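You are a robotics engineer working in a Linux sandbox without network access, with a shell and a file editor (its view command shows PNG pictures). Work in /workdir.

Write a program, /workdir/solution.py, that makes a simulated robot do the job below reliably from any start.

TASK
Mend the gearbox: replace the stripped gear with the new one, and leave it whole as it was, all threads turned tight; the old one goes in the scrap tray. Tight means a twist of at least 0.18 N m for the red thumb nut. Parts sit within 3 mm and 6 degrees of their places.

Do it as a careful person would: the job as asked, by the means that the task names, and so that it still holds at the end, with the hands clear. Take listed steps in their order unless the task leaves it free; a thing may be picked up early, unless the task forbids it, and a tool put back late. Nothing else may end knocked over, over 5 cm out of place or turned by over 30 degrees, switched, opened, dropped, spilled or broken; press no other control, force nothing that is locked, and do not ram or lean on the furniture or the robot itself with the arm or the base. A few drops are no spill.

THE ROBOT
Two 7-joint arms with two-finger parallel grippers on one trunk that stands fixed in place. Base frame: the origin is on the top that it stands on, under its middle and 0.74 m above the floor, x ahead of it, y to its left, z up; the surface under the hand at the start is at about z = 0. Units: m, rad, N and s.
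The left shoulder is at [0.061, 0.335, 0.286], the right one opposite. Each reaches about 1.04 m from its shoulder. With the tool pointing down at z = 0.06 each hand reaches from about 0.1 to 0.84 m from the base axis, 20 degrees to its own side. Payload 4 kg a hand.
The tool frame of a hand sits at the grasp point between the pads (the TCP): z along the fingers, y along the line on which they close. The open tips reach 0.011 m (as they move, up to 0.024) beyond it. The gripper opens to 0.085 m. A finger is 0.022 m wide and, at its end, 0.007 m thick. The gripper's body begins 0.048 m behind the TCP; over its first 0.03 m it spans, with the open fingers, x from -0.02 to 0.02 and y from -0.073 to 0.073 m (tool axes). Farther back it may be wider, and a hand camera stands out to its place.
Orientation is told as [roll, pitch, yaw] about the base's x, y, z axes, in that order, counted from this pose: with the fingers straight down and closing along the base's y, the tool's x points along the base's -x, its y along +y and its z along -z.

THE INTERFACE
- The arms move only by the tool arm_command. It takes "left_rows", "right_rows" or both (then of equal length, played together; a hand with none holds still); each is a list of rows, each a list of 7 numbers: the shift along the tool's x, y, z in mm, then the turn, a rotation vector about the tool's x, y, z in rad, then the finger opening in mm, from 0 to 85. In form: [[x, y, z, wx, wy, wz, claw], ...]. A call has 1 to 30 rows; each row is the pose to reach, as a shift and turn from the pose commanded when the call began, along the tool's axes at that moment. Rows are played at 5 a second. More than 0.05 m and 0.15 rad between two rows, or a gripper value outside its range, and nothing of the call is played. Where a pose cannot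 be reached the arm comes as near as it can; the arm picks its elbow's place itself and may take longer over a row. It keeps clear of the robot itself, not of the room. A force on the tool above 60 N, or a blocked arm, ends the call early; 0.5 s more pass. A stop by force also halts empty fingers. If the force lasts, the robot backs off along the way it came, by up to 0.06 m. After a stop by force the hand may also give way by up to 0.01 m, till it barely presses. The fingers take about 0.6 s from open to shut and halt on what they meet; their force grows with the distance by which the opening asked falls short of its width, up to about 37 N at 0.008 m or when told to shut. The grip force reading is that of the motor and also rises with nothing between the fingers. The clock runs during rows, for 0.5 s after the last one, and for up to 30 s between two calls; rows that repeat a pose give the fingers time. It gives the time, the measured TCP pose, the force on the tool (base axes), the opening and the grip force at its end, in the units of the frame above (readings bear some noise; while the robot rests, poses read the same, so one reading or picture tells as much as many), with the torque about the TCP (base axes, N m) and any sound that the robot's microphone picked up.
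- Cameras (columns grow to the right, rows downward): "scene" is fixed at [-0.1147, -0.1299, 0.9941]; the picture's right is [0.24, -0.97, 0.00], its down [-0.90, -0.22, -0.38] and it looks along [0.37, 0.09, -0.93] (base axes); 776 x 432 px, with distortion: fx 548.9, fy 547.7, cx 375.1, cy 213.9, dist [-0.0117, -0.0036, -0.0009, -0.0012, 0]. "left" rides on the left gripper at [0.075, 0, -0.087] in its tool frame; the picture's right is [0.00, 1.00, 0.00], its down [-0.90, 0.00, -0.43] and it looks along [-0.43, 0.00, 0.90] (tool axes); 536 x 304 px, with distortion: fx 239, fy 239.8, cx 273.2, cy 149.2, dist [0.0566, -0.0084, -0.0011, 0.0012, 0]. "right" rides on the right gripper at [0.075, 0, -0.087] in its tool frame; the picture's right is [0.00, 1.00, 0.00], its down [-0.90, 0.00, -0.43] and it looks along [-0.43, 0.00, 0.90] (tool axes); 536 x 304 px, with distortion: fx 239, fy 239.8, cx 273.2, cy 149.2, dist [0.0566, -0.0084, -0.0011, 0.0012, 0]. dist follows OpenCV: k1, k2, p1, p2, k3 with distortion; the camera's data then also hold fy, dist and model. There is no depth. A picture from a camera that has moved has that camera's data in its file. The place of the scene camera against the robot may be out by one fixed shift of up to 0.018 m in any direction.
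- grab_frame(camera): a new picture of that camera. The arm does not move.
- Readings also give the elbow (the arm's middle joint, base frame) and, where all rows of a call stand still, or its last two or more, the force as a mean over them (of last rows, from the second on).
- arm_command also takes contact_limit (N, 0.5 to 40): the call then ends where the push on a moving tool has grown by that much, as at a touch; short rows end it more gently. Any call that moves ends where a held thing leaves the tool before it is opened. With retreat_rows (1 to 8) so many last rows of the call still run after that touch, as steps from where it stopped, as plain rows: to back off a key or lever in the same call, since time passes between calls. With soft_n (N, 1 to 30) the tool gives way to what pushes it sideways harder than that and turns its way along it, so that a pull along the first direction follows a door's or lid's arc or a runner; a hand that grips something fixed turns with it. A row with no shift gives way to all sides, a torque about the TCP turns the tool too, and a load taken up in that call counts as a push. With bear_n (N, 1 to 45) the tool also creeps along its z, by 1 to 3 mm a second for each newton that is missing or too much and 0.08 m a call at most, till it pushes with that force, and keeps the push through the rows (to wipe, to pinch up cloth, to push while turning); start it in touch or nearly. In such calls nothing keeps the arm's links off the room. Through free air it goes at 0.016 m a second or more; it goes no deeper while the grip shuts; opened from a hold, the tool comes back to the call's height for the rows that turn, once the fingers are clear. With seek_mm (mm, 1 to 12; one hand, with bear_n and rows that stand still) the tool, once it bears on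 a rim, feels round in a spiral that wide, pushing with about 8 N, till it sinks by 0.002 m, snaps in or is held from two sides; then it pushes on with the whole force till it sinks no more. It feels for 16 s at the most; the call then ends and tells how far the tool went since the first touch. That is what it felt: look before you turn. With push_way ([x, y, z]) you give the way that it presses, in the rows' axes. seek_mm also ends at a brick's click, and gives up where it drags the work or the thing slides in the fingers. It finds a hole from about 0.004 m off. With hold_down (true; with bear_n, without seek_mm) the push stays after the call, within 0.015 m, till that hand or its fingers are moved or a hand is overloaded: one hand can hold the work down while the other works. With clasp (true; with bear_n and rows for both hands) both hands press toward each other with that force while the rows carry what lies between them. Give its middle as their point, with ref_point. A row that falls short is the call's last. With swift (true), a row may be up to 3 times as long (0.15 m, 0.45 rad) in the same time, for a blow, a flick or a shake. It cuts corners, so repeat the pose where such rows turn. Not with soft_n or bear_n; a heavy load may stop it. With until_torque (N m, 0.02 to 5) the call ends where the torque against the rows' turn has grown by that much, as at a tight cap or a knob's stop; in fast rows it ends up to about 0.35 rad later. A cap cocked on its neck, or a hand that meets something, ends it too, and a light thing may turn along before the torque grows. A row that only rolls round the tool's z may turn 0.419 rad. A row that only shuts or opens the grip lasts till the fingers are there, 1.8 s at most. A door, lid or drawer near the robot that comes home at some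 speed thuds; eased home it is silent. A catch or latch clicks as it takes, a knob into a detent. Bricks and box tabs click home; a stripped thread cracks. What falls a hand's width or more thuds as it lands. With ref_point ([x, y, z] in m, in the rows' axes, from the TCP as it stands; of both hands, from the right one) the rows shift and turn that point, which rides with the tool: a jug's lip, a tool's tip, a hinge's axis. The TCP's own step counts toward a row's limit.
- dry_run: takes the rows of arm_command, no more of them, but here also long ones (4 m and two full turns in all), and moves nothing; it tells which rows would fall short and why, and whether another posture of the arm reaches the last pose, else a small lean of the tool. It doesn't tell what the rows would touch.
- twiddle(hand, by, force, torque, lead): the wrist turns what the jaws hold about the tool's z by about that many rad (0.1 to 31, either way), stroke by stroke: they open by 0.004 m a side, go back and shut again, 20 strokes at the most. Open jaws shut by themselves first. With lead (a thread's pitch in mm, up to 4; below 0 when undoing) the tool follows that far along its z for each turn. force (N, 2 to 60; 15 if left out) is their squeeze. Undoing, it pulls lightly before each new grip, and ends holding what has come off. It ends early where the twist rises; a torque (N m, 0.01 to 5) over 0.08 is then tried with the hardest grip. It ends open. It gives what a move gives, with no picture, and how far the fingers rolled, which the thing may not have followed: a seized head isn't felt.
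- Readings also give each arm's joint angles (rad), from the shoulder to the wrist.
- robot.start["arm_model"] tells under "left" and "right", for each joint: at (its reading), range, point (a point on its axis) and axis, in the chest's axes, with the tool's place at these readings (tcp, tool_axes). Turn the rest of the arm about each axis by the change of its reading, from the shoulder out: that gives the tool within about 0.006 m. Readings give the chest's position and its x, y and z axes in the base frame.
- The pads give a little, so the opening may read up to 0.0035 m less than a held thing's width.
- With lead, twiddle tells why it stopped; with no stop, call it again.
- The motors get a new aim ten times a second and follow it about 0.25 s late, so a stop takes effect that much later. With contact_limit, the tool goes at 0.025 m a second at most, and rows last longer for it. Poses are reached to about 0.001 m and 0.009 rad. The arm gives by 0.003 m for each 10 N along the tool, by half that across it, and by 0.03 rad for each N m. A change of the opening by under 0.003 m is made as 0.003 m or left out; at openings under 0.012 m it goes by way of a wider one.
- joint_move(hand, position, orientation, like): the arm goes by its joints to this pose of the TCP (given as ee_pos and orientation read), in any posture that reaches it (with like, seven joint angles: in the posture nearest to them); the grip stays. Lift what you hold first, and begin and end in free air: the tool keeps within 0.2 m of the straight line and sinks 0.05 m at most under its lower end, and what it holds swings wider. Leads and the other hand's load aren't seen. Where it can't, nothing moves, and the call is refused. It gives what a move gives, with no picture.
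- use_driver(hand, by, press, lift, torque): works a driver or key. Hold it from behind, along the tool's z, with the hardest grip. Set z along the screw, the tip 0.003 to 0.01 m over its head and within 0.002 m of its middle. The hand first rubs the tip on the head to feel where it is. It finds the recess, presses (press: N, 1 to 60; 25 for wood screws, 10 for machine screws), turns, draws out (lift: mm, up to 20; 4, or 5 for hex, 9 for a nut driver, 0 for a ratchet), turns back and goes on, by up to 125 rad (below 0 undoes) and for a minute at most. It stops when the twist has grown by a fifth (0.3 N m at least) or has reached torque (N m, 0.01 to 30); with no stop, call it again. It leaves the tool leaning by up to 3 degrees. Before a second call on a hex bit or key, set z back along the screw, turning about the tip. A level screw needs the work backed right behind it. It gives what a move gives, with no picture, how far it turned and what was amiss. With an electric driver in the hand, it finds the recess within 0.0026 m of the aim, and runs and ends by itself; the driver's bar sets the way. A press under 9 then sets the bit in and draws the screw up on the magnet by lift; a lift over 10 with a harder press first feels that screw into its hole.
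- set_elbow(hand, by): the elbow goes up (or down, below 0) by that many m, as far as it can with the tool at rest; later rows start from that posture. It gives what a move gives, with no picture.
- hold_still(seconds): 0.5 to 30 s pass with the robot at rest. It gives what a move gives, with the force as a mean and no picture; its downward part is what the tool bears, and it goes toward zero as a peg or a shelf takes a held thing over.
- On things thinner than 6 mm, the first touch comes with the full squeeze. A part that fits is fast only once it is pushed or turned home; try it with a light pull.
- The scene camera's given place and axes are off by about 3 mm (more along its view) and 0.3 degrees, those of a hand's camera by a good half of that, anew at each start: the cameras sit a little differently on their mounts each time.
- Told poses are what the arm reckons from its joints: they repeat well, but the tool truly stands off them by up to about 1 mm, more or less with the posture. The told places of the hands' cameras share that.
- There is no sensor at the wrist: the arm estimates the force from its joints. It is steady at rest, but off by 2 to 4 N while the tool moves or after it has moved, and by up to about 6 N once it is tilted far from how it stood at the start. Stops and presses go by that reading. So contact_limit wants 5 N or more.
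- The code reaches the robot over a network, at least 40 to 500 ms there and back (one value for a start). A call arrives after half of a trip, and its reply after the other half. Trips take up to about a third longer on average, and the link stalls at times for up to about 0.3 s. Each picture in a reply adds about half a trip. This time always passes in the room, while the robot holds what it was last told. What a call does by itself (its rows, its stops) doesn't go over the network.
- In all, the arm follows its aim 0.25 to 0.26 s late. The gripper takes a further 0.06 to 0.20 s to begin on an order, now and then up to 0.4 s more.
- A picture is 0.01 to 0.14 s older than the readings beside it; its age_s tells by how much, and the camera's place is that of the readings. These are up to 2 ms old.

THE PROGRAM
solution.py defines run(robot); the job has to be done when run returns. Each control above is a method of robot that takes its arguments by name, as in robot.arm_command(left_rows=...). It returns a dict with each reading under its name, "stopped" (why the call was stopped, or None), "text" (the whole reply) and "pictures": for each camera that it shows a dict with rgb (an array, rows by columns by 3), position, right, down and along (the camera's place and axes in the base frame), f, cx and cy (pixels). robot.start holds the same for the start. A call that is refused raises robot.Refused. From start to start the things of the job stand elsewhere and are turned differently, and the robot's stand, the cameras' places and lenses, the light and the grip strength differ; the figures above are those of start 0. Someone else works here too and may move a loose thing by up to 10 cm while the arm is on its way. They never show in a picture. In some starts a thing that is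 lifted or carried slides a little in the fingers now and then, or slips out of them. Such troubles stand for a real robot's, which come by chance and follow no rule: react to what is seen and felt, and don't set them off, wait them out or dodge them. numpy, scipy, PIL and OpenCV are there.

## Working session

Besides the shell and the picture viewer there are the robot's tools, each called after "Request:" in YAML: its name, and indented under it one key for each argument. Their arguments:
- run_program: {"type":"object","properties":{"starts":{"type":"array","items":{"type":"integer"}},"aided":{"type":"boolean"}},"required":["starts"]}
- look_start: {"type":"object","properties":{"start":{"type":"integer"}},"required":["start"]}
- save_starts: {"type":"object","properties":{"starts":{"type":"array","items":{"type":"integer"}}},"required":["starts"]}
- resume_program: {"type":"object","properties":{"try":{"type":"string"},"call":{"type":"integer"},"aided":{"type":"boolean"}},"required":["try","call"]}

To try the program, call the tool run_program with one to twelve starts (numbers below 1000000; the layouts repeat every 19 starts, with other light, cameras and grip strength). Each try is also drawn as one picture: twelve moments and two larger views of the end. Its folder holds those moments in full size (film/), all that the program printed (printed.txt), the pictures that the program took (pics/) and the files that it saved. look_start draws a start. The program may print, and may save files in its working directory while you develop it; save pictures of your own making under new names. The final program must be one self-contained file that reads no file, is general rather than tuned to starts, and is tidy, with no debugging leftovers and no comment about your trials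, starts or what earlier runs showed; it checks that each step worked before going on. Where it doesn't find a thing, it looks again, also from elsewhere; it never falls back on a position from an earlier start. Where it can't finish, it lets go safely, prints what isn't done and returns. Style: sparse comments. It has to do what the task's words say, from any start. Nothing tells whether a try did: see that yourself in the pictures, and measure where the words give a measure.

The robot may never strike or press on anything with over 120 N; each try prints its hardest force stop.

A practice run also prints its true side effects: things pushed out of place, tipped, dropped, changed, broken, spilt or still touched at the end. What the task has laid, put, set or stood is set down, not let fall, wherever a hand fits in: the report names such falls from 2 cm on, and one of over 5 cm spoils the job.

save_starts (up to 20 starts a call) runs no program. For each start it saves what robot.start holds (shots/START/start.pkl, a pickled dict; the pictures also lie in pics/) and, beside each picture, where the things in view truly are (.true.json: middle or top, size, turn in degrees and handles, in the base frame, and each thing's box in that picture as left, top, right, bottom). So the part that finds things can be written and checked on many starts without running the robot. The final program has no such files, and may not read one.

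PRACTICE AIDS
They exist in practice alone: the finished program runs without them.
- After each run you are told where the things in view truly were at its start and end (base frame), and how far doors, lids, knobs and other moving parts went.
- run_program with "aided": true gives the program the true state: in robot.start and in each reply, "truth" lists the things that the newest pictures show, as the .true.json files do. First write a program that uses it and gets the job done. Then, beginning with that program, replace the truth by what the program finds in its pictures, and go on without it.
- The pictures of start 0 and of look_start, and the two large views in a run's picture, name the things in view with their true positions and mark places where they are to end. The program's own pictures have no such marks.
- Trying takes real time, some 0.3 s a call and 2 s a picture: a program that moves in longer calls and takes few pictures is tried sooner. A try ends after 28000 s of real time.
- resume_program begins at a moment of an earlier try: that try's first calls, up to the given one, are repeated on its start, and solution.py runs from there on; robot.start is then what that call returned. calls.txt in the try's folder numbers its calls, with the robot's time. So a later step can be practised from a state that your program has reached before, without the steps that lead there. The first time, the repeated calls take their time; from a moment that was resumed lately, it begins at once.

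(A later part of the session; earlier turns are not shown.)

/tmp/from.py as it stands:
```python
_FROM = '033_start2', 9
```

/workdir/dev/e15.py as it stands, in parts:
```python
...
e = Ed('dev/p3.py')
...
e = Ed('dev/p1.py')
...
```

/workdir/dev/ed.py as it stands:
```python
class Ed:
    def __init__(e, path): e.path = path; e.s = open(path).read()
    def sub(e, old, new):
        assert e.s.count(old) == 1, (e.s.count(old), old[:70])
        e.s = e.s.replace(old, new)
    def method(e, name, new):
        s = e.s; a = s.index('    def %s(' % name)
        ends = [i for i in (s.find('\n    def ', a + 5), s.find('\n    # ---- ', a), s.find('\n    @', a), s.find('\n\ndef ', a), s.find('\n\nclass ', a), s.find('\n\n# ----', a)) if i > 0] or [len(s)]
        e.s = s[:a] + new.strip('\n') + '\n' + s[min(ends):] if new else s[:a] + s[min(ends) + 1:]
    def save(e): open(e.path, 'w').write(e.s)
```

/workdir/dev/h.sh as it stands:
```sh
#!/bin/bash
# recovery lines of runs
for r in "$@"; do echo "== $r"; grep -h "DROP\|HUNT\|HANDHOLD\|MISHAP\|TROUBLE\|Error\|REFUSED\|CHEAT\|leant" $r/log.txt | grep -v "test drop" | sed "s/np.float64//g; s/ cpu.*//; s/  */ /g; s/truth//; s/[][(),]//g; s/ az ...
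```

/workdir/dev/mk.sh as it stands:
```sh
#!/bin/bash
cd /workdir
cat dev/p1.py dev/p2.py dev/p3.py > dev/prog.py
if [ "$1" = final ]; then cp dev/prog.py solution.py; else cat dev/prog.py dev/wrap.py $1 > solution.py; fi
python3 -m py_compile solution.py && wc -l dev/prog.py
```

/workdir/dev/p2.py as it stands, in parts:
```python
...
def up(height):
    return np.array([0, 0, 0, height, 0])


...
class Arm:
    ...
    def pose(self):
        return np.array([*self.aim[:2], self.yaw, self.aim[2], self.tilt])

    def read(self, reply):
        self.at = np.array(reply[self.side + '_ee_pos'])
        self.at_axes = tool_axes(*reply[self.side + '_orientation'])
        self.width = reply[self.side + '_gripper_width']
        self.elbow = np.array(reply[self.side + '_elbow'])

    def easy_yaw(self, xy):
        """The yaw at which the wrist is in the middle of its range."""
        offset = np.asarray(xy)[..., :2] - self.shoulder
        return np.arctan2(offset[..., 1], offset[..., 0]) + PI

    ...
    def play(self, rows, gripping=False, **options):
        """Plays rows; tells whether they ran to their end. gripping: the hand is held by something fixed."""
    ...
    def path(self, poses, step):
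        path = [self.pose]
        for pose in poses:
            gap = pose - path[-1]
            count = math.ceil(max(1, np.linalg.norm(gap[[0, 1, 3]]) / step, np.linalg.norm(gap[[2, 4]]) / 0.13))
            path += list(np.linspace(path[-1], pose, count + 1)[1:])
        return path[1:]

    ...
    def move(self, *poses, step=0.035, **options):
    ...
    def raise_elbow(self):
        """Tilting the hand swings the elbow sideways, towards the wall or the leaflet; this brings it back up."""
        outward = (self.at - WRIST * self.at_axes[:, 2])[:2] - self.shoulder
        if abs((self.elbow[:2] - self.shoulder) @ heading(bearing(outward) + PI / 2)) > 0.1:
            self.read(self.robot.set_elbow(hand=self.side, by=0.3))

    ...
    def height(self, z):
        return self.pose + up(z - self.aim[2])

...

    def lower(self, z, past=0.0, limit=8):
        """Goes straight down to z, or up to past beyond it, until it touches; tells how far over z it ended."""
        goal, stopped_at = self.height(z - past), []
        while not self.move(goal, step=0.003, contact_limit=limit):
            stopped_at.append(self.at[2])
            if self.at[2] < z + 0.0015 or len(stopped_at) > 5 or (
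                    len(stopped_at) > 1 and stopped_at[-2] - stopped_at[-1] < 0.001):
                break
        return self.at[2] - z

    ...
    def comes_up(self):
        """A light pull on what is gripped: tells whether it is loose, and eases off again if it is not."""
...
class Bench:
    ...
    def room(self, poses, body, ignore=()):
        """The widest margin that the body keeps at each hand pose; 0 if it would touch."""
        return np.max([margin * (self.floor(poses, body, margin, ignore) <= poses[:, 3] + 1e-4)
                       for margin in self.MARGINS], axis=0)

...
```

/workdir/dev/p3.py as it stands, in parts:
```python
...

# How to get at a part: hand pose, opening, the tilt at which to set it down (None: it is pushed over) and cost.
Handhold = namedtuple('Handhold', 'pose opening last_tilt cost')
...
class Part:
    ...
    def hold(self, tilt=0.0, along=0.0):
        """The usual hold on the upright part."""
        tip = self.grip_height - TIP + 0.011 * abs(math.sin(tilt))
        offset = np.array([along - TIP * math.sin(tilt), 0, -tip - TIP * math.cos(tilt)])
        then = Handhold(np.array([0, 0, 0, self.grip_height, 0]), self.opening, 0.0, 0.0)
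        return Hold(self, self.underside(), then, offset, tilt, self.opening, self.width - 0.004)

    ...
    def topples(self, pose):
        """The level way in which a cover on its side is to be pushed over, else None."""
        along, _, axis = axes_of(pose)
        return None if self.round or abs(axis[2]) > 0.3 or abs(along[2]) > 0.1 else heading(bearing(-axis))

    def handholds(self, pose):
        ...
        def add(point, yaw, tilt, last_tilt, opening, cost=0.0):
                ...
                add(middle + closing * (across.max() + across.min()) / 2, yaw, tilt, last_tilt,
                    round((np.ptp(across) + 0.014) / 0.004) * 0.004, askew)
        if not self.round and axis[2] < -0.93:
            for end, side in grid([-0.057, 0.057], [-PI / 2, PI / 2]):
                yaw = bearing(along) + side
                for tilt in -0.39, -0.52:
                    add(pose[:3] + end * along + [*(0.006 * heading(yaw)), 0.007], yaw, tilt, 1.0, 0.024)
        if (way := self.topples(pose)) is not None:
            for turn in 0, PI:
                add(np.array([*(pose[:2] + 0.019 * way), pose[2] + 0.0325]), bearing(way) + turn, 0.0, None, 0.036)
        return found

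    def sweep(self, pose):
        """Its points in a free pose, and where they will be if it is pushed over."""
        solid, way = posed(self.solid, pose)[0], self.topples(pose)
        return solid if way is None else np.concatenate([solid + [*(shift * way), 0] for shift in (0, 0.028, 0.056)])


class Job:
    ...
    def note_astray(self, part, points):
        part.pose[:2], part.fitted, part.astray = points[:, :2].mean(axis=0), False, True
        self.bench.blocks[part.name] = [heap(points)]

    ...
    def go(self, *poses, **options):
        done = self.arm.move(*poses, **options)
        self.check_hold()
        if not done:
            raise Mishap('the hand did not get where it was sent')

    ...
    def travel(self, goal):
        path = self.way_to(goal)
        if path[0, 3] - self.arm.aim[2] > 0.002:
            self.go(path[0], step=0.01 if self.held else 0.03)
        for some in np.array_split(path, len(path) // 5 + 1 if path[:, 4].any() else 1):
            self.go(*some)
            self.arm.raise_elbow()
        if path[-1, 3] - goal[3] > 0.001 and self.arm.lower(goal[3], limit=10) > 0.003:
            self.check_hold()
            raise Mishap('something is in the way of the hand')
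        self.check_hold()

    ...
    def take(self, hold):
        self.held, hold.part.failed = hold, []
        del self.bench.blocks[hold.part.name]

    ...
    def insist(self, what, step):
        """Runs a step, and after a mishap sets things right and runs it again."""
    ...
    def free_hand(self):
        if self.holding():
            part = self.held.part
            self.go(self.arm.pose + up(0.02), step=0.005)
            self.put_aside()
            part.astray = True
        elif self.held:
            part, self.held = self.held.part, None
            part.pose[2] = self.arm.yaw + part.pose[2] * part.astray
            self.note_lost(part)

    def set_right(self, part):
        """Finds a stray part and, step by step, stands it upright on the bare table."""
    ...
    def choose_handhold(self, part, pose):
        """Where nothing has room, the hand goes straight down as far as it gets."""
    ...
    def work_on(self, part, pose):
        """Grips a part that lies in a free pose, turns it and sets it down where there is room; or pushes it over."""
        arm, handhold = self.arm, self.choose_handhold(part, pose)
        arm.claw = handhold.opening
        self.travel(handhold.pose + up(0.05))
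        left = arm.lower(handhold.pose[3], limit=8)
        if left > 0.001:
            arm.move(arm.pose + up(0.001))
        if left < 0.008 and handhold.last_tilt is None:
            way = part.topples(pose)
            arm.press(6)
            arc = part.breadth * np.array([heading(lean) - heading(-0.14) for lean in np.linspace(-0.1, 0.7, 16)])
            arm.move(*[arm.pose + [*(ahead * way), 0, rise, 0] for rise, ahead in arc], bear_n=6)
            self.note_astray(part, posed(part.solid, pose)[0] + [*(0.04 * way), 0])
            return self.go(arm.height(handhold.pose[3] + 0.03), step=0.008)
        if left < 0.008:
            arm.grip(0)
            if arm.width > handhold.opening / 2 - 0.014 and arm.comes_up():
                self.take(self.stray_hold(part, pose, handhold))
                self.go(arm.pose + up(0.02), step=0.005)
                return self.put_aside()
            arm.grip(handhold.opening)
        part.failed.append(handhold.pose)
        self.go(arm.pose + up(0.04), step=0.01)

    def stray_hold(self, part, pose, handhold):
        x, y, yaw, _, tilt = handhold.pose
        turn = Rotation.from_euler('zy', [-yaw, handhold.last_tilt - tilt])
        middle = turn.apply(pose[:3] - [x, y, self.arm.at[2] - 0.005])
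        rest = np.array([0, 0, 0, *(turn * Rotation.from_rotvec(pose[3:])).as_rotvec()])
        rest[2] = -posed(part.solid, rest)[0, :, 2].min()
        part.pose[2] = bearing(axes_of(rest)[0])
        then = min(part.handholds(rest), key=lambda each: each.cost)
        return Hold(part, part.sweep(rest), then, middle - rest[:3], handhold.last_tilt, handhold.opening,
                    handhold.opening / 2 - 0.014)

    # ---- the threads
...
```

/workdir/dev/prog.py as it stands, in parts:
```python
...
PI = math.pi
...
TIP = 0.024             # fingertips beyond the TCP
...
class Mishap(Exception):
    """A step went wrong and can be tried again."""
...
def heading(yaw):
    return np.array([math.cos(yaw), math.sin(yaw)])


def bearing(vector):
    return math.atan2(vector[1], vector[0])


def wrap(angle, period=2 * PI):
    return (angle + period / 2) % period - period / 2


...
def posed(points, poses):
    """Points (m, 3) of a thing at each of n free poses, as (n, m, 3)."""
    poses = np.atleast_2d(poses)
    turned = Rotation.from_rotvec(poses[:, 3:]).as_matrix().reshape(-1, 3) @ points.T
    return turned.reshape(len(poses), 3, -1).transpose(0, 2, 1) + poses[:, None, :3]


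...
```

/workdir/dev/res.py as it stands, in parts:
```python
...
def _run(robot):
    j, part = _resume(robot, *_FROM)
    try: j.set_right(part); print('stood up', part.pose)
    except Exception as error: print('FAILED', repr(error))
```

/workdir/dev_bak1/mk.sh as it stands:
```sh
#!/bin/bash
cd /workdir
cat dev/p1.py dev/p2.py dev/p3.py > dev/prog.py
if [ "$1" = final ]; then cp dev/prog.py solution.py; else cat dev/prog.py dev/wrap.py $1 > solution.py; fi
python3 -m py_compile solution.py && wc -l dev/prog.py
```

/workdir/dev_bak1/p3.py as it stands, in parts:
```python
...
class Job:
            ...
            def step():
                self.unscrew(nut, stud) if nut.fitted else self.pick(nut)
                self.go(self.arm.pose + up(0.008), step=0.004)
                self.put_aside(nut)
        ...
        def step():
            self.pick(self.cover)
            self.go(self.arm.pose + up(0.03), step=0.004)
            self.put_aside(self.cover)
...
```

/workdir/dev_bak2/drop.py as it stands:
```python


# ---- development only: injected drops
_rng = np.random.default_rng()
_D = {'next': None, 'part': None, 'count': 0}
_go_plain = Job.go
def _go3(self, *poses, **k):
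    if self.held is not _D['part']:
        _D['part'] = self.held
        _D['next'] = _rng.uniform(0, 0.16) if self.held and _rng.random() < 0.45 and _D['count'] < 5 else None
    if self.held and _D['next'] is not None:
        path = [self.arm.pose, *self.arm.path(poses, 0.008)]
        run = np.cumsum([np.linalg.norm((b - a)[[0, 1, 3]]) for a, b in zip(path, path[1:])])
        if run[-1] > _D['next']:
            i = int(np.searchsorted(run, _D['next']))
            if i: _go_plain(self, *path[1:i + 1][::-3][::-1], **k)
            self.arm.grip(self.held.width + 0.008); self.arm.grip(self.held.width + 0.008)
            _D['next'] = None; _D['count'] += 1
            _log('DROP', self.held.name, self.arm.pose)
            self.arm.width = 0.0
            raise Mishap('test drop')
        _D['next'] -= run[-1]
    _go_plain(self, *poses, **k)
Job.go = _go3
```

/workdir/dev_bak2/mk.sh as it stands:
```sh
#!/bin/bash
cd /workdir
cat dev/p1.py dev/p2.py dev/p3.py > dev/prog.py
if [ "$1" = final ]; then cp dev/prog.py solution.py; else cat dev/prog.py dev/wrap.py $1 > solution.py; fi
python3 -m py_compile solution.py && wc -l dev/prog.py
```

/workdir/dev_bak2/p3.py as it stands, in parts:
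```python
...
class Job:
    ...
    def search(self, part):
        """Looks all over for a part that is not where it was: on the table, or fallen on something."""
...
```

```bash
cd /workdir; N=80 dev/h.sh runs/035_start2; grep -n "bear_n" runs/035_start2/log.txt | cut -c1-220; grep -n "HUNT" runs/033_start2/log.txt | cut -c1-150 | head -5; echo "_FROM = '033_start2', 3" > /tmp/from.py; dev/mk.sh "dev/res.py /tmp/from.py"
```

```text
== runs/035_start2
12 HUNT near cover 0.154 0.137 0.016 lean 178 score 0.93  0.155 0.137 0.016 156.0 180 err -0.4 0. 0.5
13 HANDHOLD cover  0.205 0.110 1.149 0.040 -0.52  open 0.024 last 1.0 cost 1.86 failed 0
29 cmd {} 0.252 0.058 0.097 0.677 f 0.1 -1.5 -0.7 tz 0.14 w 0.002 the left upper arm leant on something up to 18 N
48 HUNT near cover 0.221 0.078 0.028 lean 94 score 0.81  0.22 0.078 0.028 120.0 90 err 1.3 0.8 0.5
49 HANDHOLD cover 0.237 0.088 3.663 0.08 0.  open 0.036 last None cost 0.00 failed 0
64 HUNT near cover 0.237 0.088 0.015 lean 0 score 0.88  0.237 0.088 0.016 120.0 0 err  0.5 0.1 -0.5
29:[52 826]   cmd {'bear_n': 6} [0.2381, 0.0887, 0.0773] -2.623 f [-1.0, 1.0, 9.0] tz 0.02 w 0.0365 
30:[53 830]   cmd {'bear_n': 6} [0.2754, 0.1097, 0.058] -2.623 f [0.8, -1.0, -0.4] tz -0.05 w 0.036 
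57:[181 406] HUNT wide cover [ 0.3066 -0.0412  0.0276] lean 90 az -20 score 1.04 truth [([0.307, -0.042, 0.028], -110.0, 90)] err [-0.4  0.8 -0.4] cpu
61:[191 434] HUNT near cover [ 0.3072 -0.0415  0.0289] lean 91 az -20 score 0.62 truth [([0.307, -0.042, 0.028], -110.0, 90)] err [0.2 0.5 0.9] cpu 4.
77:[214 486] HUNT near cover [0.1753 0.051  0.0287] lean 92 az -60 score 0.78 truth [([0.175, 0.051, 0.028], -150.0, 90)] err [ 0.3 -0.   0.7] cpu 4.9
86:[228 522] HUNT near cover [0.1543 0.0869 0.0285] lean 91 az -60 score 0.81 truth [([0.154, 0.087, 0.028], -150.0, 90)] err [ 0.3 -0.1  0.5] cpu 6.9
95:[244 568] HUNT near cover [0.1344 0.1232 0.0281] lean 92 az -60 score 0.76 truth [([0.134, 0.123, 0.028], -150.0, 90)] err [0.4 0.2 0.1] cpu 4.7
1464 dev/prog.py
```

```bash
cd /workdir; sed -n 5,28p runs/035_start2/log.txt | cut -c1-260; grep -l "leant" runs/*/log.txt
```

```text
[11 739] travel [0.1548 0.0966 3.6165 0.1337 0.    ] top 0.134 elbow [0.0969, 0.2681, 0.7]
[12 739] HUNT near cover [0.1546 0.137  0.0165] lean 178 az 62 score 0.93 truth [([0.155, 0.137, 0.016], 156.0, 180)] err [-0.4  0.   0.5] cpu 3.9
[13 739] HANDHOLD cover [ 0.2052  0.1106  1.1492  0.0401 -0.52  ] open 0.024 last 1.0 cost 1.86 failed 0 cpu 0.5
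[20 758] travel [ 0.2052  0.1106  1.1492  0.0901 -0.52  ] top 0.134 elbow [0.1469, 0.1149, 0.6369]
[21 762]   cmd {'contact_limit': 8} [0.2053, 0.1106, 0.0403] 1.148 f [0.5, 0.8, 0.5] tz -0.2 w 0.024 
[21 762] lower 0.04013330737599895 -> 0.00016669262400105522  cpu 0.0
[23 766] comes_up -> True  cpu 0.0
[23 766] STRAY_HOLD w 0.0027 offset [-0.0224  0.057  -0.0333] then [0.019  0.     0.0021 0.0802 0.    ] None
[25 768] free_place cover -> [0.22   0.08   0.5236]  cpu 1.1
[29 777] ELBOW [0.362, 0.391, 0.5721] [0.2524, 0.058, 0.0976] [-0.002, 0.618, 0.677]
[29 777]   cmd {} [0.2524, 0.058, 0.0976] 0.677 f [0.1, -1.5, -0.7] tz 0.14 w 0.0027 the left upper arm leant on something, up to 18 N
[31 781] travel [0.2679 0.0418 0.5236 0.088  1.    ] top 0.102 elbow [0.4041, 0.3039, 0.5271]
[32 786]   cmd {'contact_limit': 6} [0.2674, 0.0419, 0.0327] 0.524 f [0.0, -1.5, 1.4] tz 0.12 w 0.0027 stopped in row 22 (left hand): the force on the tool changed by as much as was asked; the commanded pose now lies on the row's lin
[32 786] lower 0.03329853975473517 -> -0.0005985397547351723  cpu 0.0
[35 790] let_go cover [0.22   0.08   0.5236] 0.0 -> None [('new gea', [0.258, -0.114, 0.01], -82.0, 0), ('gearbox', [0.22, 0.078, 0.028], 120.0, 90), ('red thu', [0.099, -0.1, 0.008], -109.0, 0), ('red thu', [0.099, -0.145, 0.008], -110.0, 0), ('strippe', [0.1
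[35 790] put_down [0.22   0.08   0.5236] 0.0 -> None  cpu 0.8
[41 801] travel [0.2172 0.0784 0.5204 0.1601 0.    ] top 0.160 elbow [0.102, 0.26, 0.6988]
[44 807] travel [0.2172 0.0784 2.1204 0.1601 0.    ] top 0.160 elbow [0.0862, 0.2479, 0.698]
[47 812] travel [0.2172 0.0784 3.7204 0.1601 0.    ] top 0.160 elbow [0.065, 0.235, 0.696]
[48 812] HUNT near cover [0.2213 0.0788 0.0285] lean 94 az -150 score 0.81 truth [([0.22, 0.078, 0.028], 120.0, 90)] err [1.3 0.8 0.5] cpu 4.4
[49 812] HANDHOLD cover [0.2378 0.0883 3.6632 0.08   0.    ] open 0.036 last None cost 0.00 failed 0 cpu 0.2
[50 820] travel [0.2378 0.0883 3.6632 0.13   0.    ] top 0.160 elbow [0.0819, 0.204, 0.6871]
[51 824]   cmd {'contact_limit': 8} [0.2384, 0.0881, 0.0801] -2.623 f [0.2, -1.0, 0.8] tz 0.0 w 0.036 
[51 824] lower 0.08004898003951966 -> 5.1019960480347404e-05  cpu 0.0
runs/027_start2/log.txt
runs/030_start3/log.txt
runs/035_start2/log.txt
```

View /workdir/runs/035_start2/film.png

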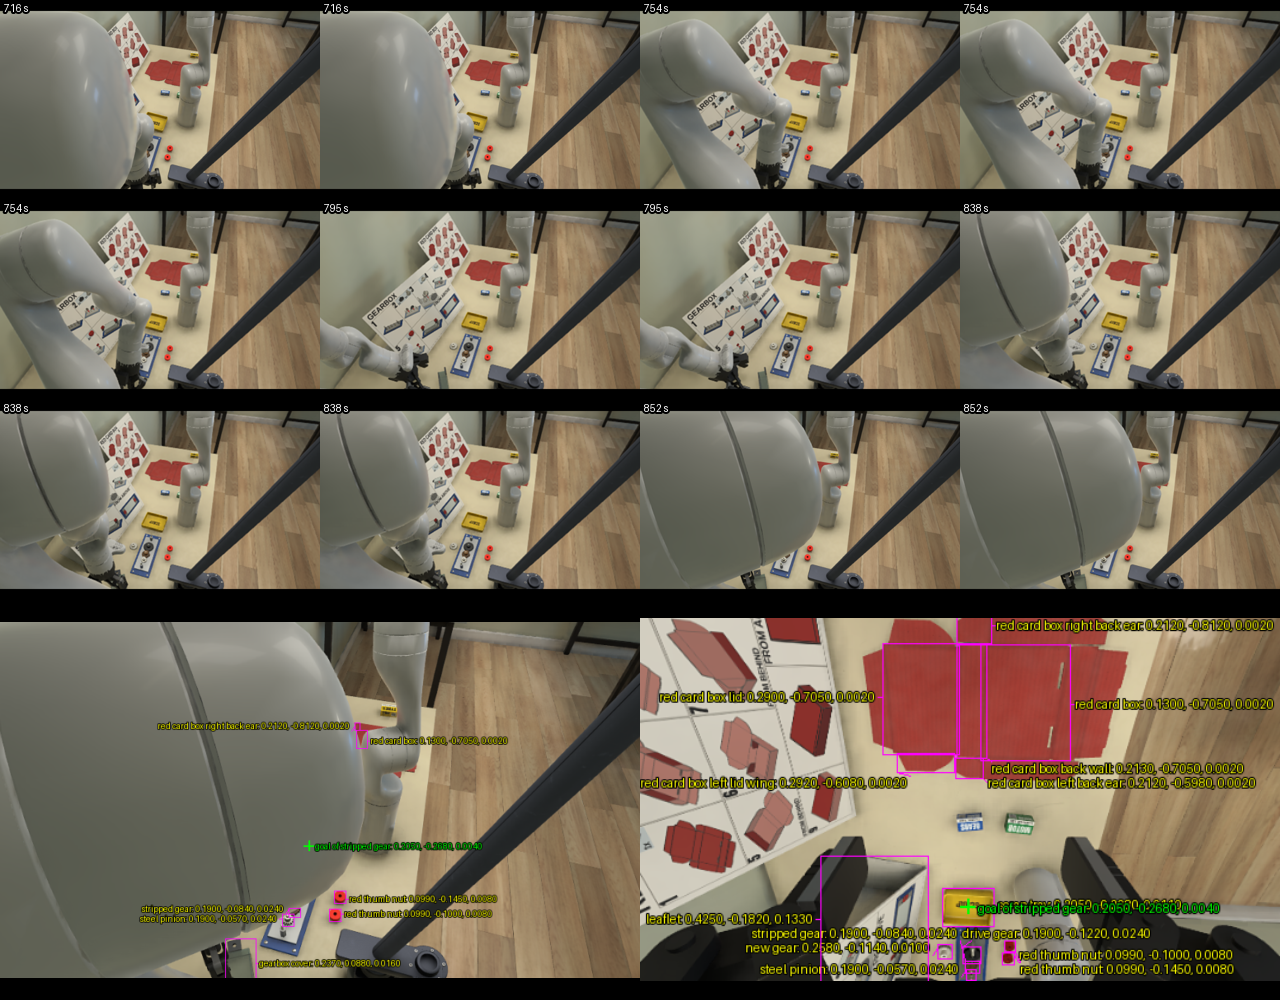

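```bash
cd /workdir; grep -h -B3 -A1 "leant" runs/027_start2/log.txt runs/030_start3/log.txt | cut -c1-220 | head -40; grep -h ELBOW runs/03[2-4]*/log.txt | cut -c1-140 | head -20; sed -n 325,340p runs/035_start2/calls.txt | cut -c1-200
```

```text
[306 654]   fit red z 0.0150 [0.2834 0.3139 2.271 ] score 0.36 moved [ -5.6 -16.1] [('red thu', [-0.6, 1.9], 0.013, 61.0, 90)]
[307 657] ELBOW [0.027, 0.3751, 0.7029] [0.2922, 0.3298, 0.3305] [-0.002, -0.126, 3.117]
[308 659] ELBOW [0.0269, 0.3771, 0.7032] [0.2874, 0.3149, 0.3293] [-0.007, -0.129, 3.029]
[308 659]   cmd {} [0.2874, 0.3149, 0.3293] 3.029 f [0.6, 0.9, 1.4] tz 0.09 w 0.0853 the left upper arm leant on something, up to 37 N | stops so far: 1 | stopped in row 3 (left hand): the arm was blocked (upper arm
[310 661] ELBOW [0.028, 0.3781, 0.703] [0.2842, 0.3009, 0.3281] [-0.002, -0.129, 2.979]
[310 661]   cmd {} [0.2842, 0.3009, 0.3281] 2.979 f [-0.7, 0.4, 1.2] tz 0.02 w 0.0853 the left upper arm leant on something, up to 42 N | stops so far: 2 | stopped in row 2 (left hand): the arm was blocked (upper arm
[312 665]   cmd {} [0.201, -0.23, 0.3324] 1.571 f [1.1, 0.4, -1.2] tz -0.05 w 0.0853 the left upper arm leant on something, up to 28 N | stops so far: 2
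[313 665]   fit red z 0.0150 [0.283 0.315 2.271] score 0.58 moved [ 93. 355.] []
--
[259 462] dry: left hand would fall short: row 18 (row 18: the arm would meet the robot's body; short by 0.009 m and 0.052 rad; another posture of the arm reaches the last pose)
[260 462] free_place first nut -> [0.19   0.08   1.0472]  cpu 1.2
[262 468] ELBOW [0.4201, 0.4439, 0.472] [0.2135, 0.0318, 0.0724] [-0.014, 0.647, 1.016]
[262 468]   cmd {} [0.2135, 0.0318, 0.0724] 1.016 f [1.9, 2.3, -0.3] tz -0.16 w 0.0256 the left upper arm leant on something, up to 58 N | hardest press of base, trunk or arm so far: 56 N | stops so far: 1 | stopped i
[263 470] ELBOW [0.4211, 0.4449, 0.4699] [0.2078, 0.0289, 0.0849] [-0.007, 0.644, 0.986]
[263 470]   cmd {} [0.2078, 0.0289, 0.0849] 0.986 f [1.2, 2.5, -0.5] tz -0.05 w 0.0256 the left upper arm leant on something, up to 68 N | hardest press of base, trunk or arm so far: 68 N | stops so far: 2 | stopped i
[264 472] ELBOW [0.4189, 0.446, 0.472] [0.1998, 0.0252, 0.1029] [-0.007, 0.65, 0.958]
[264 472]   cmd {} [0.1998, 0.0252, 0.1029] 0.958 f [2.5, 2.1, -0.4] tz 0.04 w 0.0256 the left upper arm leant on something, up to 69 N | hardest press of base, trunk or arm so far: 68 N | stops so far: 3 | stopped i
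[265 473] ELBOW [0.417, 0.4472, 0.4751] [0.1938, 0.0225, 0.1229] [0.005, 0.649, 0.944]
[265 473]   cmd {} [0.1938, 0.0225, 0.1229] 0.944 f [2.5, 3.8, 0.5] tz 0.09 w 0.0256 the left upper arm leant on something, up to 51 N | hardest press of base, trunk or arm so far: 68 N | stops so far: 3
[266 474] ELBOW [0.416, 0.4469, 0.4771] [0.19, 0.0209, 0.1293] [-0.003, 0.656, 0.929]
[266 474]   cmd {} [0.19, 0.0209, 0.1293] 0.929 f [3.8, 1.7, 0.3] tz -0.12 w 0.0256 the left upper arm leant on something, up to 69 N | hardest press of base, trunk or arm so far: 68 N | stops so far: 4 | stopped i
[267 476] ELBOW [0.412, 0.448, 0.483] [0.1854, 0.0188, 0.1492] [-0.002, 0.652, 0.915]
[267 476]   cmd {} [0.1854, 0.0188, 0.1492] 0.915 f [2.7, 1.7, 1.6] tz -0.24 w 0.0256 the left upper arm leant on something, up to 31 N | hardest press of base, trunk or arm so far: 68 N | stops so far: 4
[268 478] ELBOW [0.41, 0.4489, 0.4869] [0.1796, 0.0171, 0.1681] [0.007, 0.658, 0.906]
[268 478]   cmd {} [0.1796, 0.0171, 0.1681] 0.906 f [3.1, 2.1, 0.6] tz -0.12 w 0.0256 the left forearm leant on something, up to 62 N | hardest press of base, trunk or arm so far: 68 N | stops so far: 5 | stopped in 
[269 479] ELBOW [0.4061, 0.448, 0.4951] [0.1736, 0.0159, 0.1872] [0.007, 0.653, 0.89]
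[269 479]   cmd {} [0.1736, 0.0159, 0.1872] 0.89 f [1.0, 1.0, 1.6] tz -0.05 w 0.0256 the left forearm leant on something, up to 34 N | hardest press of base, trunk or arm so far: 68 N | stops so far: 5
[270 480] ELBOW [0.403, 0.4482, 0.5] [0.1731, 0.0144, 0.1912] [0.004, 0.653, 0.895]
[270 480]   cmd {} [0.1731, 0.0144, 0.1912] 0.895 f [1.9, 2.1, -0.8] tz -0.11 w 0.0256 the left forearm leant on something, up to 51 N | hardest press of base, trunk or arm so far: 68 N | stops so far: 6 | stopped in 
[271 481] ELBOW [0.4001, 0.4459, 0.5051] [0.1663, 0.0126, 0.2104] [0.007, 0.654, 0.878]
[271 481]   cmd {} [0.1663, 0.0126, 0.2104] 0.878 f [2.1, 0.6, -0.1] tz -0.18 w 0.0256 the left forearm leant on something, up to 42 N | hardest press of base, trunk or arm so far: 68 N | stops so far: 6
[272 482] ELBOW [0.3979, 0.4458, 0.5089] [0.1637, 0.0113, 0.2156] [0.003, 0.658, 0.876]
[272 482]   cmd {} [0.1637, 0.0113, 0.2156] 0.876 f [2.2, 3.2, 0.4] tz 0.01 w 0.0256 the left forearm leant on something, up to 62 N | hardest press of base, trunk or arm so far: 68 N | stops so far: 7 | stopped in 
[272 482] MISHAP freeing the hand : the hand did not get where it was sent
[273 484] ELBOW [0.394, 0.445, 0.516] [0.1608, 0.0098, 0.2349] [0.004, 0.651, 0.867]
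[273 484]   cmd {} [0.1608, 0.0098, 0.2349] 0.867 f [2.0, 3.9, 0.8] tz -0.04 w 0.0256 the left forearm leant on something, up to 29 N | hardest press of base, trunk or arm so far: 68 N | stops so far: 7
[274 484] free_place first nut -> [ 0.13   -0.205   2.8798]  cpu 0.8
[275 486] ELBOW [0.3909, 0.4449, 0.5199] [0.1609, 0.0066, 0.2354] [0.005, 0.658, 0.89]
[275 486]   cmd {} [0.1609, 0.0066, 0.2354] 0.89 f [0.7, 0.8, 1.4] tz -0.08 w 0.0256 the left forearm leant on something, up to 47 N | hardest press of base, trunk or arm so far: 68 N | stops so far: 8 | stopped in 
[276 488] ELBOW [0.3859, 0.4441, 0.526] [0.1577, 0.0053, 0.2559] [0.007, 0.653, 0.881]
[315 587] ELBOW [0.0529, 0.367, 0.7049] [0.155, 0.0771, 0.3299] [0.0, 0.0, 1.908]
[29 777] ELBOW [0.36, 0.39, 0.575] [0.2525, 0.0588, 0.0981] [-0.002, 0.621, 0.681]
[87 912] ELBOW [0.2339, 0.3651, 0.6681] [0.339, 0.1467, 0.159] [-0.001, -0.005, 0.944]
[103 950] ELBOW [0.2381, 0.3709, 0.6651] [0.3807, 0.1702, 0.1586] [-0.004, 0.0, 1.062]
[119 989] ELBOW [0.2459, 0.3709, 0.6611] [0.4213, 0.1935, 0.1595] [-0.002, 0.003, 1.175]
[149 1063] ELBOW [0.2668, 0.3672, 0.6499] [0.4648, 0.2415, 0.131] [0.0, -0.002, 1.491]
[150 1065] ELBOW [0.252, 0.3761, 0.6581] [0.4643, 0.2424, 0.1591] [0.002, 0.0, 1.335]
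325 758.2 s set_elbow
326 762.5 s arm_command
327 764.3 s arm_command
328 765.8 s arm_command
329 767.5 s arm_command
330 769.0 s dry_run
331 771.4 s arm_command
332 773.3 s arm_command
333 775.0 s arm_command
334 776.8 s arm_command
335 779.4 s set_elbow
336 781.1 s arm_command
337 786.4 s arm_command
338 787.9 s arm_command
339 789.7 s arm_command
340 790.1 s grab_frame
```

```bash
cd /workdir; python3 - <<'E'
import re,glob,numpy as np
for pat in 'runs/025_*','runs/028_*','runs/032_*','runs/033_*':
    sw=[];ey=[]
    for f in glob.glob(pat+'/log.txt'):
        for l in open(f):
            m=re.search(r'travel \[(.*?)\].*elbow \[(.*?)\]',l)
            if m:
                p=np.array(m[1].split(),float); e=np.array(m[2].split(','),float)
                w=p[:2]+0.31*np.sin(p[4])*np.array([np.cos(p[2]),np.sin(p[2])])-[0.06,0.335]; w/=np.linalg.norm(w)
                sw.append((e[:2]-[0.06,0.335])@[-w[1],w[0]]); ey.append(e[1])
    if sw: print(pat,len(sw),np.percentile(sw,[0,5,50,95,99,100]).round(3),max(ey))
E
grep -h "elbow y max" runs/02[5-6]*/printed.txt | sort | uniq -c | sort -k5 | tail -8
```

```text
runs/025_* 157 [-0.16  -0.132 -0.043  0.116  0.129  0.136] 0.2179
runs/032_* 162 [-0.099 -0.086 -0.02   0.071  0.092  0.1  ] 0.2212
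runs/033_* 247 [-0.096 -0.078  0.008  0.079  0.093  0.098] 0.3381
      1 elbow y max 0.3409 cpu 23
      1 elbow y max 0.3409 cpu 24
      1 elbow y max 0.3411 cpu 23
      1 elbow y max 0.3421 cpu 23
      1 elbow y max 0.3449 cpu 25
      1 elbow y max 0.3461 cpu 87
```

```bash
cd /workdir; python3 - <<'E'
import sys; sys.path.insert(0,'dev')
from ed import Ed
e=Ed('dev/p2.py')
e.sub("""        if abs((self.elbow[:2] - self.shoulder) @ heading(bearing(outward) + PI / 2)) > 0.1:
""","""        swing = (self.elbow[:2] - self.shoulder) @ heading(bearing(outward) + PI / 2)
        if not -0.1 < swing < (0.1 if self.elbow[1] < 0.24 else 0.025):
""")
e.save()
e=Ed('dev/p3.py')
e.sub("len(path) // 5 + 1 if","len(path) // 3 + 1 if")
e.save()
E
echo "_FROM = '033_start2', 3" > /tmp/from.py; dev/mk.sh "dev/res.py /tmp/from.py"
```

```text
1465 dev/prog.py
```

Request:
resume_program:
  try: "033_start2"
  call: 214
  aided: true

```text
start 2: the program ran to its end; ended at 593 s after 51 calls; force stops 0; side effects: none; picture: runs/036_start2/film.png
truly, at the start (base frame, m): steel pinion middle [0.19, -0.057, 0.024], turned -77.0 degrees; drive gear middle [0.19, -0.122, 0.024], turned -84.0 degrees; new gear middle [0.258, -0.114, 0.01], turned -82.0 degrees; gearbox cover middle [0.19, -0.095, 0.028], turned -90.0 degrees; red thumb nut middle [0.19, -0.027, 0.05], turned -90.0 degrees; red thumb nut middle [0.19, -0.163, 0.05], turned -90.0 degrees; stripped gear middle [0.19, -0.084, 0.024], turned -90.0 degrees; scrap tray top [0.205, -0.268, 0.004], turned -3.0 degrees; leaflet middle [0.425, -0.182, 0.133], turned -100.0 degrees; leaflet middle [0.524, -0.705, 0.133], turned -90.0 degrees; red card box left lid wing middle [0.292, -0.608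, 0.002], turned to 0.0 degrees (shut 90.0, open 0.0); gear pack middle [0.207, -0.49, 0.01], turned 7.0 degrees; red card box lid flap middle [0.362, -0.705, 0.002], turned to 0.0 degrees (shut 90.0, open 0.0); red card box left back ear middle [0.212, -0.598, 0.002], turned to 0.0 degrees (shut 90.0, open 0.0); red card box lid middle [0.29, -0.705, 0.002], turned to -0.0 degrees (shut 90.0, open 0.0); red card box back wall middle [0.213, -0.705, 0.002], turned to -0.0 degrees (shut 90.0, open 0.0)
truly, at the end (base frame, m): steel pinion middle [0.19, -0.057, 0.024], turned -77.0 degrees; drive gear middle [0.19, -0.122, 0.024], turned -84.0 degrees; new gear middle [0.258, -0.114, 0.01], turned -82.0 degrees; gearbox cover middle [0.209, 0.027, 0.019], turned 163.0 degrees; red thumb nut middle [0.099, -0.1, 0.008], turned -109.0 degrees; red thumb nut middle [0.099, -0.145, 0.008], turned -110.0 degrees; stripped gear middle [0.19, -0.084, 0.024], turned -90.0 degrees; scrap tray top [0.205, -0.268, 0.004], turned -3.0 degrees; leaflet middle [0.425, -0.182, 0.133], turned -100.0 degrees; scrap tray middle [0.205, -0.268, 0.011], turned -3.0 degrees; red card box back wall middle [0.213, -0.705, 0.002], turned to -0.0 degrees (shut 90.0, open 0.0); red card box lid middle [0.29, -0.705, 0.002], turned to -0.0 degrees (shut 90.0, open 0.0); red card box middle [0.13, -0.705, 0.002], turned -90.0 degrees; red card box left back ear middle [0.212, -0.598, 0.002], turned to 0.0 degrees (shut 90.0, open 0.0); red card box right back ear middle [0.212, -0.812, 0.002], turned to 0.0 degrees (shut 90.0, open 0.0); red card box left lid wing middle [0.292, -0.608, 0.002], turned to 0.0 degrees (shut 90.0, open 0.0)
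truly, parts that move: red card box left lid wing turns from 90 (shut) to 0 (open) degrees: 0 at the start, 0 to 0 on the way, 0 at the end; red card box lid flap turns from 90 (shut) to 0 (open) degrees: 0 at the start, 0 to 0 on the way, 0 at the end; red card box left back ear turns from 90 (shut) to 0 (open) degrees: 0 at the start, 0 to 0 on the way, 0 at the end; red card box lid turns from 90 (shut) to 0 (open) degrees: -0 at the start, -0 to -0 on the way, -0 at the end; red card box back wall turns from 90 (shut) to 0 (open) degrees: -0 at the start, -0 to -0 on the way, -0 at the end; red card box right back ear turns from 90 (shut) to 0 (open) degrees: 0 at the start, 0 to 0 on the way, 0 at the end; red card box right lid wing turns from 90 (shut) to 0 (open) degrees: 0 at the start, 0 to 0 on the way, 0 at the end; red card box left side turns from 90 (shut) to 0 (open) degrees: 0 at the start, 0 to 0 on the way, 0 at the end
FAILED Mishap('the hand did not get where it was sent')
elbow y max 0.3 cpu 15
```

```bash
cd /workdir; grep -v "travel" runs/036_start2/log.txt | cut -c1-330
```

```text
[1 0] dry: left hand would fall short: row 23, 24 (row 23: the arm would meet the robot's body; short by 0.0 m and 0.541 rad; another posture of the arm reaches the last pose)
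[2 0] dry: left hand would fall short: row 21, 22, 23, 24 (row 21: the arm would meet the robot's body; short by 0.0 m and 0.576 rad; another posture of the arm reaches the last pose)
[14 507] HUNT near cover [0.1755 0.0509 0.028 ] lean 90 az -60 score 0.76 truth [([0.175, 0.051, 0.028], -150.0, 90)] err [ 0.5 -0.1  0. ] cpu 4.7
[15 507] HANDHOLD cover [0.1661 0.0675 2.0888 0.0795 0.    ] open 0.036 last None cost 0.00 failed 0 cpu 0.3
[18 523]   cmd {'contact_limit': 8} [0.1654, 0.0677, 0.0786] 2.088 f [-0.3, 0.9, -0.9] tz -0.04 w 0.0355 
[18 523] lower 0.07953229955777145 -> -0.0009322995577714516  cpu 0.0
[19 524]   cmd {'bear_n': 6} [0.1654, 0.0671, 0.0775] 2.087 f [0.1, 0.4, 7.6] tz -0.06 w 0.036 
[20 528]   cmd {'bear_n': 6} [0.1446, 0.1046, 0.0558] 2.085 f [-0.1, -0.4, 0.2] tz -0.01 w 0.0355 
[32 553] HUNT near cover [0.1932 0.0243 0.024 ] lean 166 az -74 score 1.06 truth [([0.193, 0.024, 0.022], -162.0, 166)] err [0.2 0.3 2. ] cpu 4.1
[33 553] HANDHOLD cover [ 0.2485  0.0389  1.889   0.0469 -0.52  ] open 0.024 last 1.0 cost 1.59 failed 0 cpu 0.6
[41 575]   cmd {'contact_limit': 8} [0.2482, 0.0391, 0.0469] 1.89 f [-0.9, 1.1, 1.7] tz -0.09 w 0.0245 
[41 575] lower 0.04691530850416692 -> -1.5308504166922088e-05  cpu 0.0
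[43 578] comes_up -> True  cpu 0.0
[43 578] STRAY_HOLD w 0.0027 offset [-0.0221  0.057  -0.0345] then [ 0.019  -0.0002 -0.0095  0.0814  0.    ] None
[45 580] free_place cover -> [0.22   0.08   0.5236]  cpu 1.5
[51 593]   cmd {} [0.2588, 0.0393, 0.104] 1.136 f [0.5, -0.4, 0.7] tz 0.1 w 0.0 stopped in row 3 (left hand): the held thing left the tool; the commanded pose is now the measured one
```

```bash
cd /workdir; python3 - <<'E'
import sys; sys.path.insert(0,'dev')
from ed import Ed
e=Ed('dev/p2.py')
e.sub("""    def lower(self, z, past""","""    def swivel(self, axes, point):
        \"\"\"Turns the hand to the given tool axes about a point in the room.\"\"\"
        turn = Rotation.from_matrix(self.axes.T @ axes).as_rotvec()
        point = self.axes.T @ (point - self.aim) * 1000
        turns = np.linspace(0 * turn, turn, math.ceil(np.linalg.norm(turn) / 0.06) + 1)
        self.play([[*(point - Rotation.from_rotvec(each).apply(point)), *each, self.claw * 1000] for each in turns])
        self.raise_elbow()

    def lower(self, z, past""")
e.save()
e=Ed('dev/p3.py')
e.sub("(None: it is pushed over)","(None: it is leant over)")
e.sub("is to be pushed over, else","is to be leant over, else")
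e.sub("""            for turn in 0, PI:
                add(np.array([*(pose[:2] + 0.019 * way), pose[2] + 0.0325]), bearing(way) + turn, 0.0, None, 0.036)
""","""            add(pose[:3] + [*(0.045 * way), 0.014], bearing(way), 0.85, None, 0.048)
""")
e.sub('''"""Its points in a free pose, and where they will be if it is pushed over."""''','''"""Its points in a free pose, and the room that it and the hand need if it is to be leant over."""''')
e.sub("for shift in (0, 0.028, 0.056)])","for shift in np.arange(5) * 0.028])")
e.sub("""        \"\"\"Grips a part that lies in a free pose, turns it and sets it down where there is room; or pushes it over.\"\"\"
        arm, handhold = self.arm, self.choose_handhold(part, pose)
        arm.claw = handhold.opening
""","""        \"\"\"Grips a part that lies in a free pose, turns it and sets it down where there is room.\"\"\"
        arm, handhold = self.arm, self.choose_handhold(part, pose)
        arm.claw = handhold.opening
        if handhold.last_tilt is None:
            return self.lean_over(part, pose, handhold.pose[4])
""")
a=e.s.index("        if left < 0.008 and handhold.last_tilt is None:"); b=e.s.index("        if left < 0.008:\n")
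e.s=e.s[:a]+e.s[b:]
e.sub("""            if arm.width > handhold.opening / 2 - 0.014 and arm.comes_up():
                self.take(self.stray_hold(part, pose, handhold))
""","""            hold = self.stray_hold(part, pose, handhold)
            if arm.width > hold.least_width and arm.comes_up():
                self.take(hold)
""")
e.sub("[x, y, self.arm.at[2] - 0.005]","[x, y, self.arm.at[2]]")
e.sub("""                    handhold.opening / 2 - 0.014)
""","""                    max(handhold.opening / 2 - 0.014, 0.0012))

    def lean_over(self, part, pose, lean):
        \"\"\"Takes a cover that lies on its side by its top, and leans it over its rim till it drops upright.\"\"\"
        arm, way, easy = self.arm, part.topples(pose), self.arm.easy_yaw(pose)
        grip = np.array([*pose[:2], easy + wrap(bearing(way) + PI / 2 - easy, PI), part.breadth - 0.01 + TIP, 0])
        self.travel(grip + up(0.03))
        if arm.lower(grip[3]) < 0.003:
            opening, upright, rim = arm.claw, arm.axes, np.array([*(pose[:2] + way * part.height / 2), 0.001])
            arm.grip(0)
            arm.move(arm.pose + up(0.002))
            turns = [Rotation.from_rotvec([-way[1] * each, way[0] * each, 0]) for each in np.linspace(0, lean, 4)]
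            for turn in turns[1:]:
                arm.swivel(turn.as_matrix() @ upright, rim)
            arm.grip(opening)
            arm.play([[0, 0, -mm, 0, 0, 0, opening * 1000] for mm in range(4, 33, 4)])
            for turn in turns[-2::-1]:
                arm.swivel(turn.as_matrix() @ upright, rim)
            self.note_astray(part, posed(part.solid, pose)[0] + [*(0.04 * way), 0])
        self.go(arm.height(grip[3] + 0.04))
""")
e.save()
E
python3 - <<'E'
s=open('/workdir/dev/res.py').read()
s=s.replace("try: j.set_right(part); print","part.astray = True\n    def step():\n        if part.astray: raise Mishap('resumed')\n    try: j.insist('test', step); print")
open('/workdir/dev/res.py','w').write(s)
E
dev/mk.sh "dev/res.py /tmp/from.py"
```

```text
1487 dev/prog.py
```

Request:
resume_program:
  try: "033_start2"
  call: 214
  aided: true

```text
start 2: the program ran to its end; ended at 628 s after 67 calls; force stops 0; side effects: none; picture: runs/037_start2/film.png
truly, at the start (base frame, m): steel pinion middle [0.19, -0.057, 0.024], turned -77.0 degrees; drive gear middle [0.19, -0.122, 0.024], turned -84.0 degrees; new gear middle [0.258, -0.114, 0.01], turned -82.0 degrees; gearbox cover middle [0.19, -0.095, 0.028], turned -90.0 degrees; red thumb nut middle [0.19, -0.027, 0.05], turned -90.0 degrees; red thumb nut middle [0.19, -0.163, 0.05], turned -90.0 degrees; stripped gear middle [0.19, -0.084, 0.024], turned -90.0 degrees; scrap tray top [0.205, -0.268, 0.004], turned -3.0 degrees; leaflet middle [0.425, -0.182, 0.133], turned -100.0 degrees; leaflet middle [0.524, -0.705, 0.133], turned -90.0 degrees; red card box left lid wing middle [0.292, -0.608, 0.002], turned to 0.0 degrees (shut 90.0, open 0.0); gear pack middle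 [0.207, -0.49, 0.01], turned 7.0 degrees; red card box lid flap middle [0.362, -0.705, 0.002], turned to 0.0 degrees (shut 90.0, open 0.0); red card box left back ear middle [0.212, -0.598, 0.002], turned to 0.0 degrees (shut 90.0, open 0.0); red card box lid middle [0.29, -0.705, 0.002], turned to -0.0 degrees (shut 90.0, open 0.0); red card box back wall middle [0.213, -0.705, 0.002], turned to -0.0 degrees (shut 90.0, open 0.0)
truly, at the end (base frame, m): steel pinion middle [0.19, -0.057, 0.024], turned -77.0 degrees; drive gear middle [0.19, -0.122, 0.024], turned -84.0 degrees; new gear middle [0.258, -0.114, 0.01], turned -82.0 degrees; gearbox cover middle [0.179, 0.108, 0.016], turned -90.0 degrees; red thumb nut middle [0.099, -0.1, 0.008], turned -109.0 degrees; red thumb nut middle [0.099, -0.145, 0.008], turned -110.0 degrees; stripped gear middle [0.19, -0.084, 0.024], turned -90.0 degrees; scrap tray top [0.205, -0.268, 0.004], turned -3.0 degrees; leaflet middle [0.425, -0.182, 0.133], turned -100.0 degrees; scrap tray middle [0.205, -0.268, 0.011], turned -3.0 degrees; red card box back wall middle [0.213, -0.705, 0.002], turned to -0.0 degrees (shut 90.0, open 0.0); red card box lid middle [0.29, -0.705, 0.002], turned to -0.0 degrees (shut 90.0, open 0.0); red card box middle [0.13, -0.705, 0.002], turned -90.0 degrees; red card box left back ear middle [0.212, -0.598, 0.002], turned to 0.0 degrees (shut 90.0, open 0.0); red card box right back ear middle [0.212, -0.812, 0.002], turned to 0.0 degrees (shut 90.0, open 0.0); red card box left lid wing middle [0.292, -0.608, 0.002], turned to 0.0 degrees (shut 90.0, open 0.0)
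truly, parts that move: red card box left lid wing turns from 90 (shut) to 0 (open) degrees: 0 at the start, 0 to 0 on the way, 0 at the end; red card box lid flap turns from 90 (shut) to 0 (open) degrees: 0 at the start, 0 to 0 on the way, 0 at the end; red card box left back ear turns from 90 (shut) to 0 (open) degrees: 0 at the start, 0 to 0 on the way, 0 at the end; red card box lid turns from 90 (shut) to 0 (open) degrees: -0 at the start, -0 to -0 on the way, -0 at the end; red card box back wall turns from 90 (shut) to 0 (open) degrees: -0 at the start, -0 to -0 on the way, -0 at the end; red card box right back ear turns from 90 (shut) to 0 (open) degrees: 0 at the start, 0 to 0 on the way, 0 at the end
resumed; trying again
stood up [0.1791 0.1075 1.5691]
elbow y max 0.2879 cpu 12
```

```bash
cd /workdir; grep -v "travel" runs/037_start2/log.txt | cut -c1-250
```

```text
[0 0] MISHAP test : resumed
[1 0] dry: left hand would fall short: row 23, 24 (row 23: the arm would meet the robot's body; short by 0.0 m and 0.541 rad; another posture of the arm reaches the last pose)
[2 0] dry: left hand would fall short: row 21, 22, 23, 24 (row 21: the arm would meet the robot's body; short by 0.0 m and 0.576 rad; another posture of the arm reaches the last pose)
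[14 507] HUNT near cover [0.1757 0.051  0.0281] lean 91 az -60 score 0.78 truth [([0.175, 0.051, 0.028], -150.0, 90)] err [0.7 0.  0.1] cpu 3.1
[15 507] HANDHOLD cover [0.1757 0.051  0.5179 0.059  0.    ] open 0.044 last 0.0 cost 1.60 failed 0 cpu 0.0
[19 526]   cmd {'contact_limit': 8} [0.1752, 0.0515, 0.0586] 0.52 f [0.1, -0.4, 0.6] tz -0.14 w 0.0447 
[19 526] lower 0.05900756773166295 -> -0.00040756773166295  cpu 0.0
[20 528] STRAY_HOLD w 0.0307 offset [ 0.      0.     -0.0589] then [0.     0.0593 1.5707 0.0546 0.85  ] None
[21 530] comes_up -> True  cpu 0.0
[23 532] free_place cover -> [0.22   0.11   1.5708]  cpu 0.7
[26 543]   cmd {'contact_limit': 6} [0.22, 0.1107, 0.0681] 1.571 f [-0.3, 0.6, 0.7] tz 0.05 w 0.0307 stopped in row 18 (left hand): the force on the tool changed by as much as was asked; the commanded pose now lies on the row's lin
[27 544]   cmd {'contact_limit': 6} [0.2202, 0.1096, 0.0681] 1.571 f [0.4, 0.3, -0.5] tz 0.02 w 0.0307 stopped in row 3 (left hand): the force on the tool changed by as much as was asked; the commanded pose now lies on the row's line
[27 544] lower 0.05885995076313551 -> 0.009240049236864487  cpu 0.0
[30 548] let_go cover [0.22   0.11   1.5708] 0.0 -> None [('new gea', [0.258, -0.114, 0.01], -82.0, 0), ('gearbox', [0.216, 0.109, 0.028], -90.0, 90), ('red thu', [0.099, -0.1, 0.008], -109.0, 0), ('red thu', [0.099, -0.145, 0.008], -110.0, 0), ('str
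[30 548] put_down [0.22   0.11   1.5708] 0.0 -> None  cpu 0.4
[39 563] HUNT near cover [0.2157 0.1097 0.0282] lean 91 az 0 score 0.71 truth [([0.216, 0.109, 0.028], -90.0, 90)] err [-0.3  0.7  0.2] cpu 3.3
[40 563] HANDHOLD cover [0.1564 0.1096 3.1422 0.0547 0.85  ] open 0.048 last None cost 0.00 failed 0 cpu 0.3
[43 577]   cmd {'contact_limit': 8} [0.2156, 0.1101, 0.0691] 1.573 f [0.1, 0.6, 0.1] tz 0.09 w 0.048 
[43 577] lower 0.069 -> 9.999999999998899e-05  cpu 0.0
[47 588]   cmd {} [0.1876, 0.108, 0.0726] 1.576 f [1.0, 0.3, -1.5] tz -0.28 w 0.0307 left hand out of reach, approached as far as the arm can: row 4 (row 4: joint 4 at its end (1 is at the shoulder); short by 0.005 
[67 627] HUNT near cover [0.1791 0.1075 0.016 ] lean 0 az 90 score 0.86 truth [([0.179, 0.108, 0.016], -90.0, 0)] err [ 0.1 -0.5  0. ] cpu 3.4
[67 627] set_right cover -> None  cpu 11.9
```

```bash
cd /workdir; cat > /tmp/odds.py <<'E'
_ODDS, _MOST = {'cover': 0.9}, 3
E
dev/mk.sh "dev/drop.py /tmp/odds.py"; python3 dev/mock.py 025_start7 "(0.22,-0.2)" 0.3 2>&1 | tail -3
```

```text
1487 dev/prog.py
cover lean 3.14
  hold [ 0.166 -0.218  1.871  0.04  -0.39 ] open 0.024 last 1.0 cost 1.93
     0.6s
```

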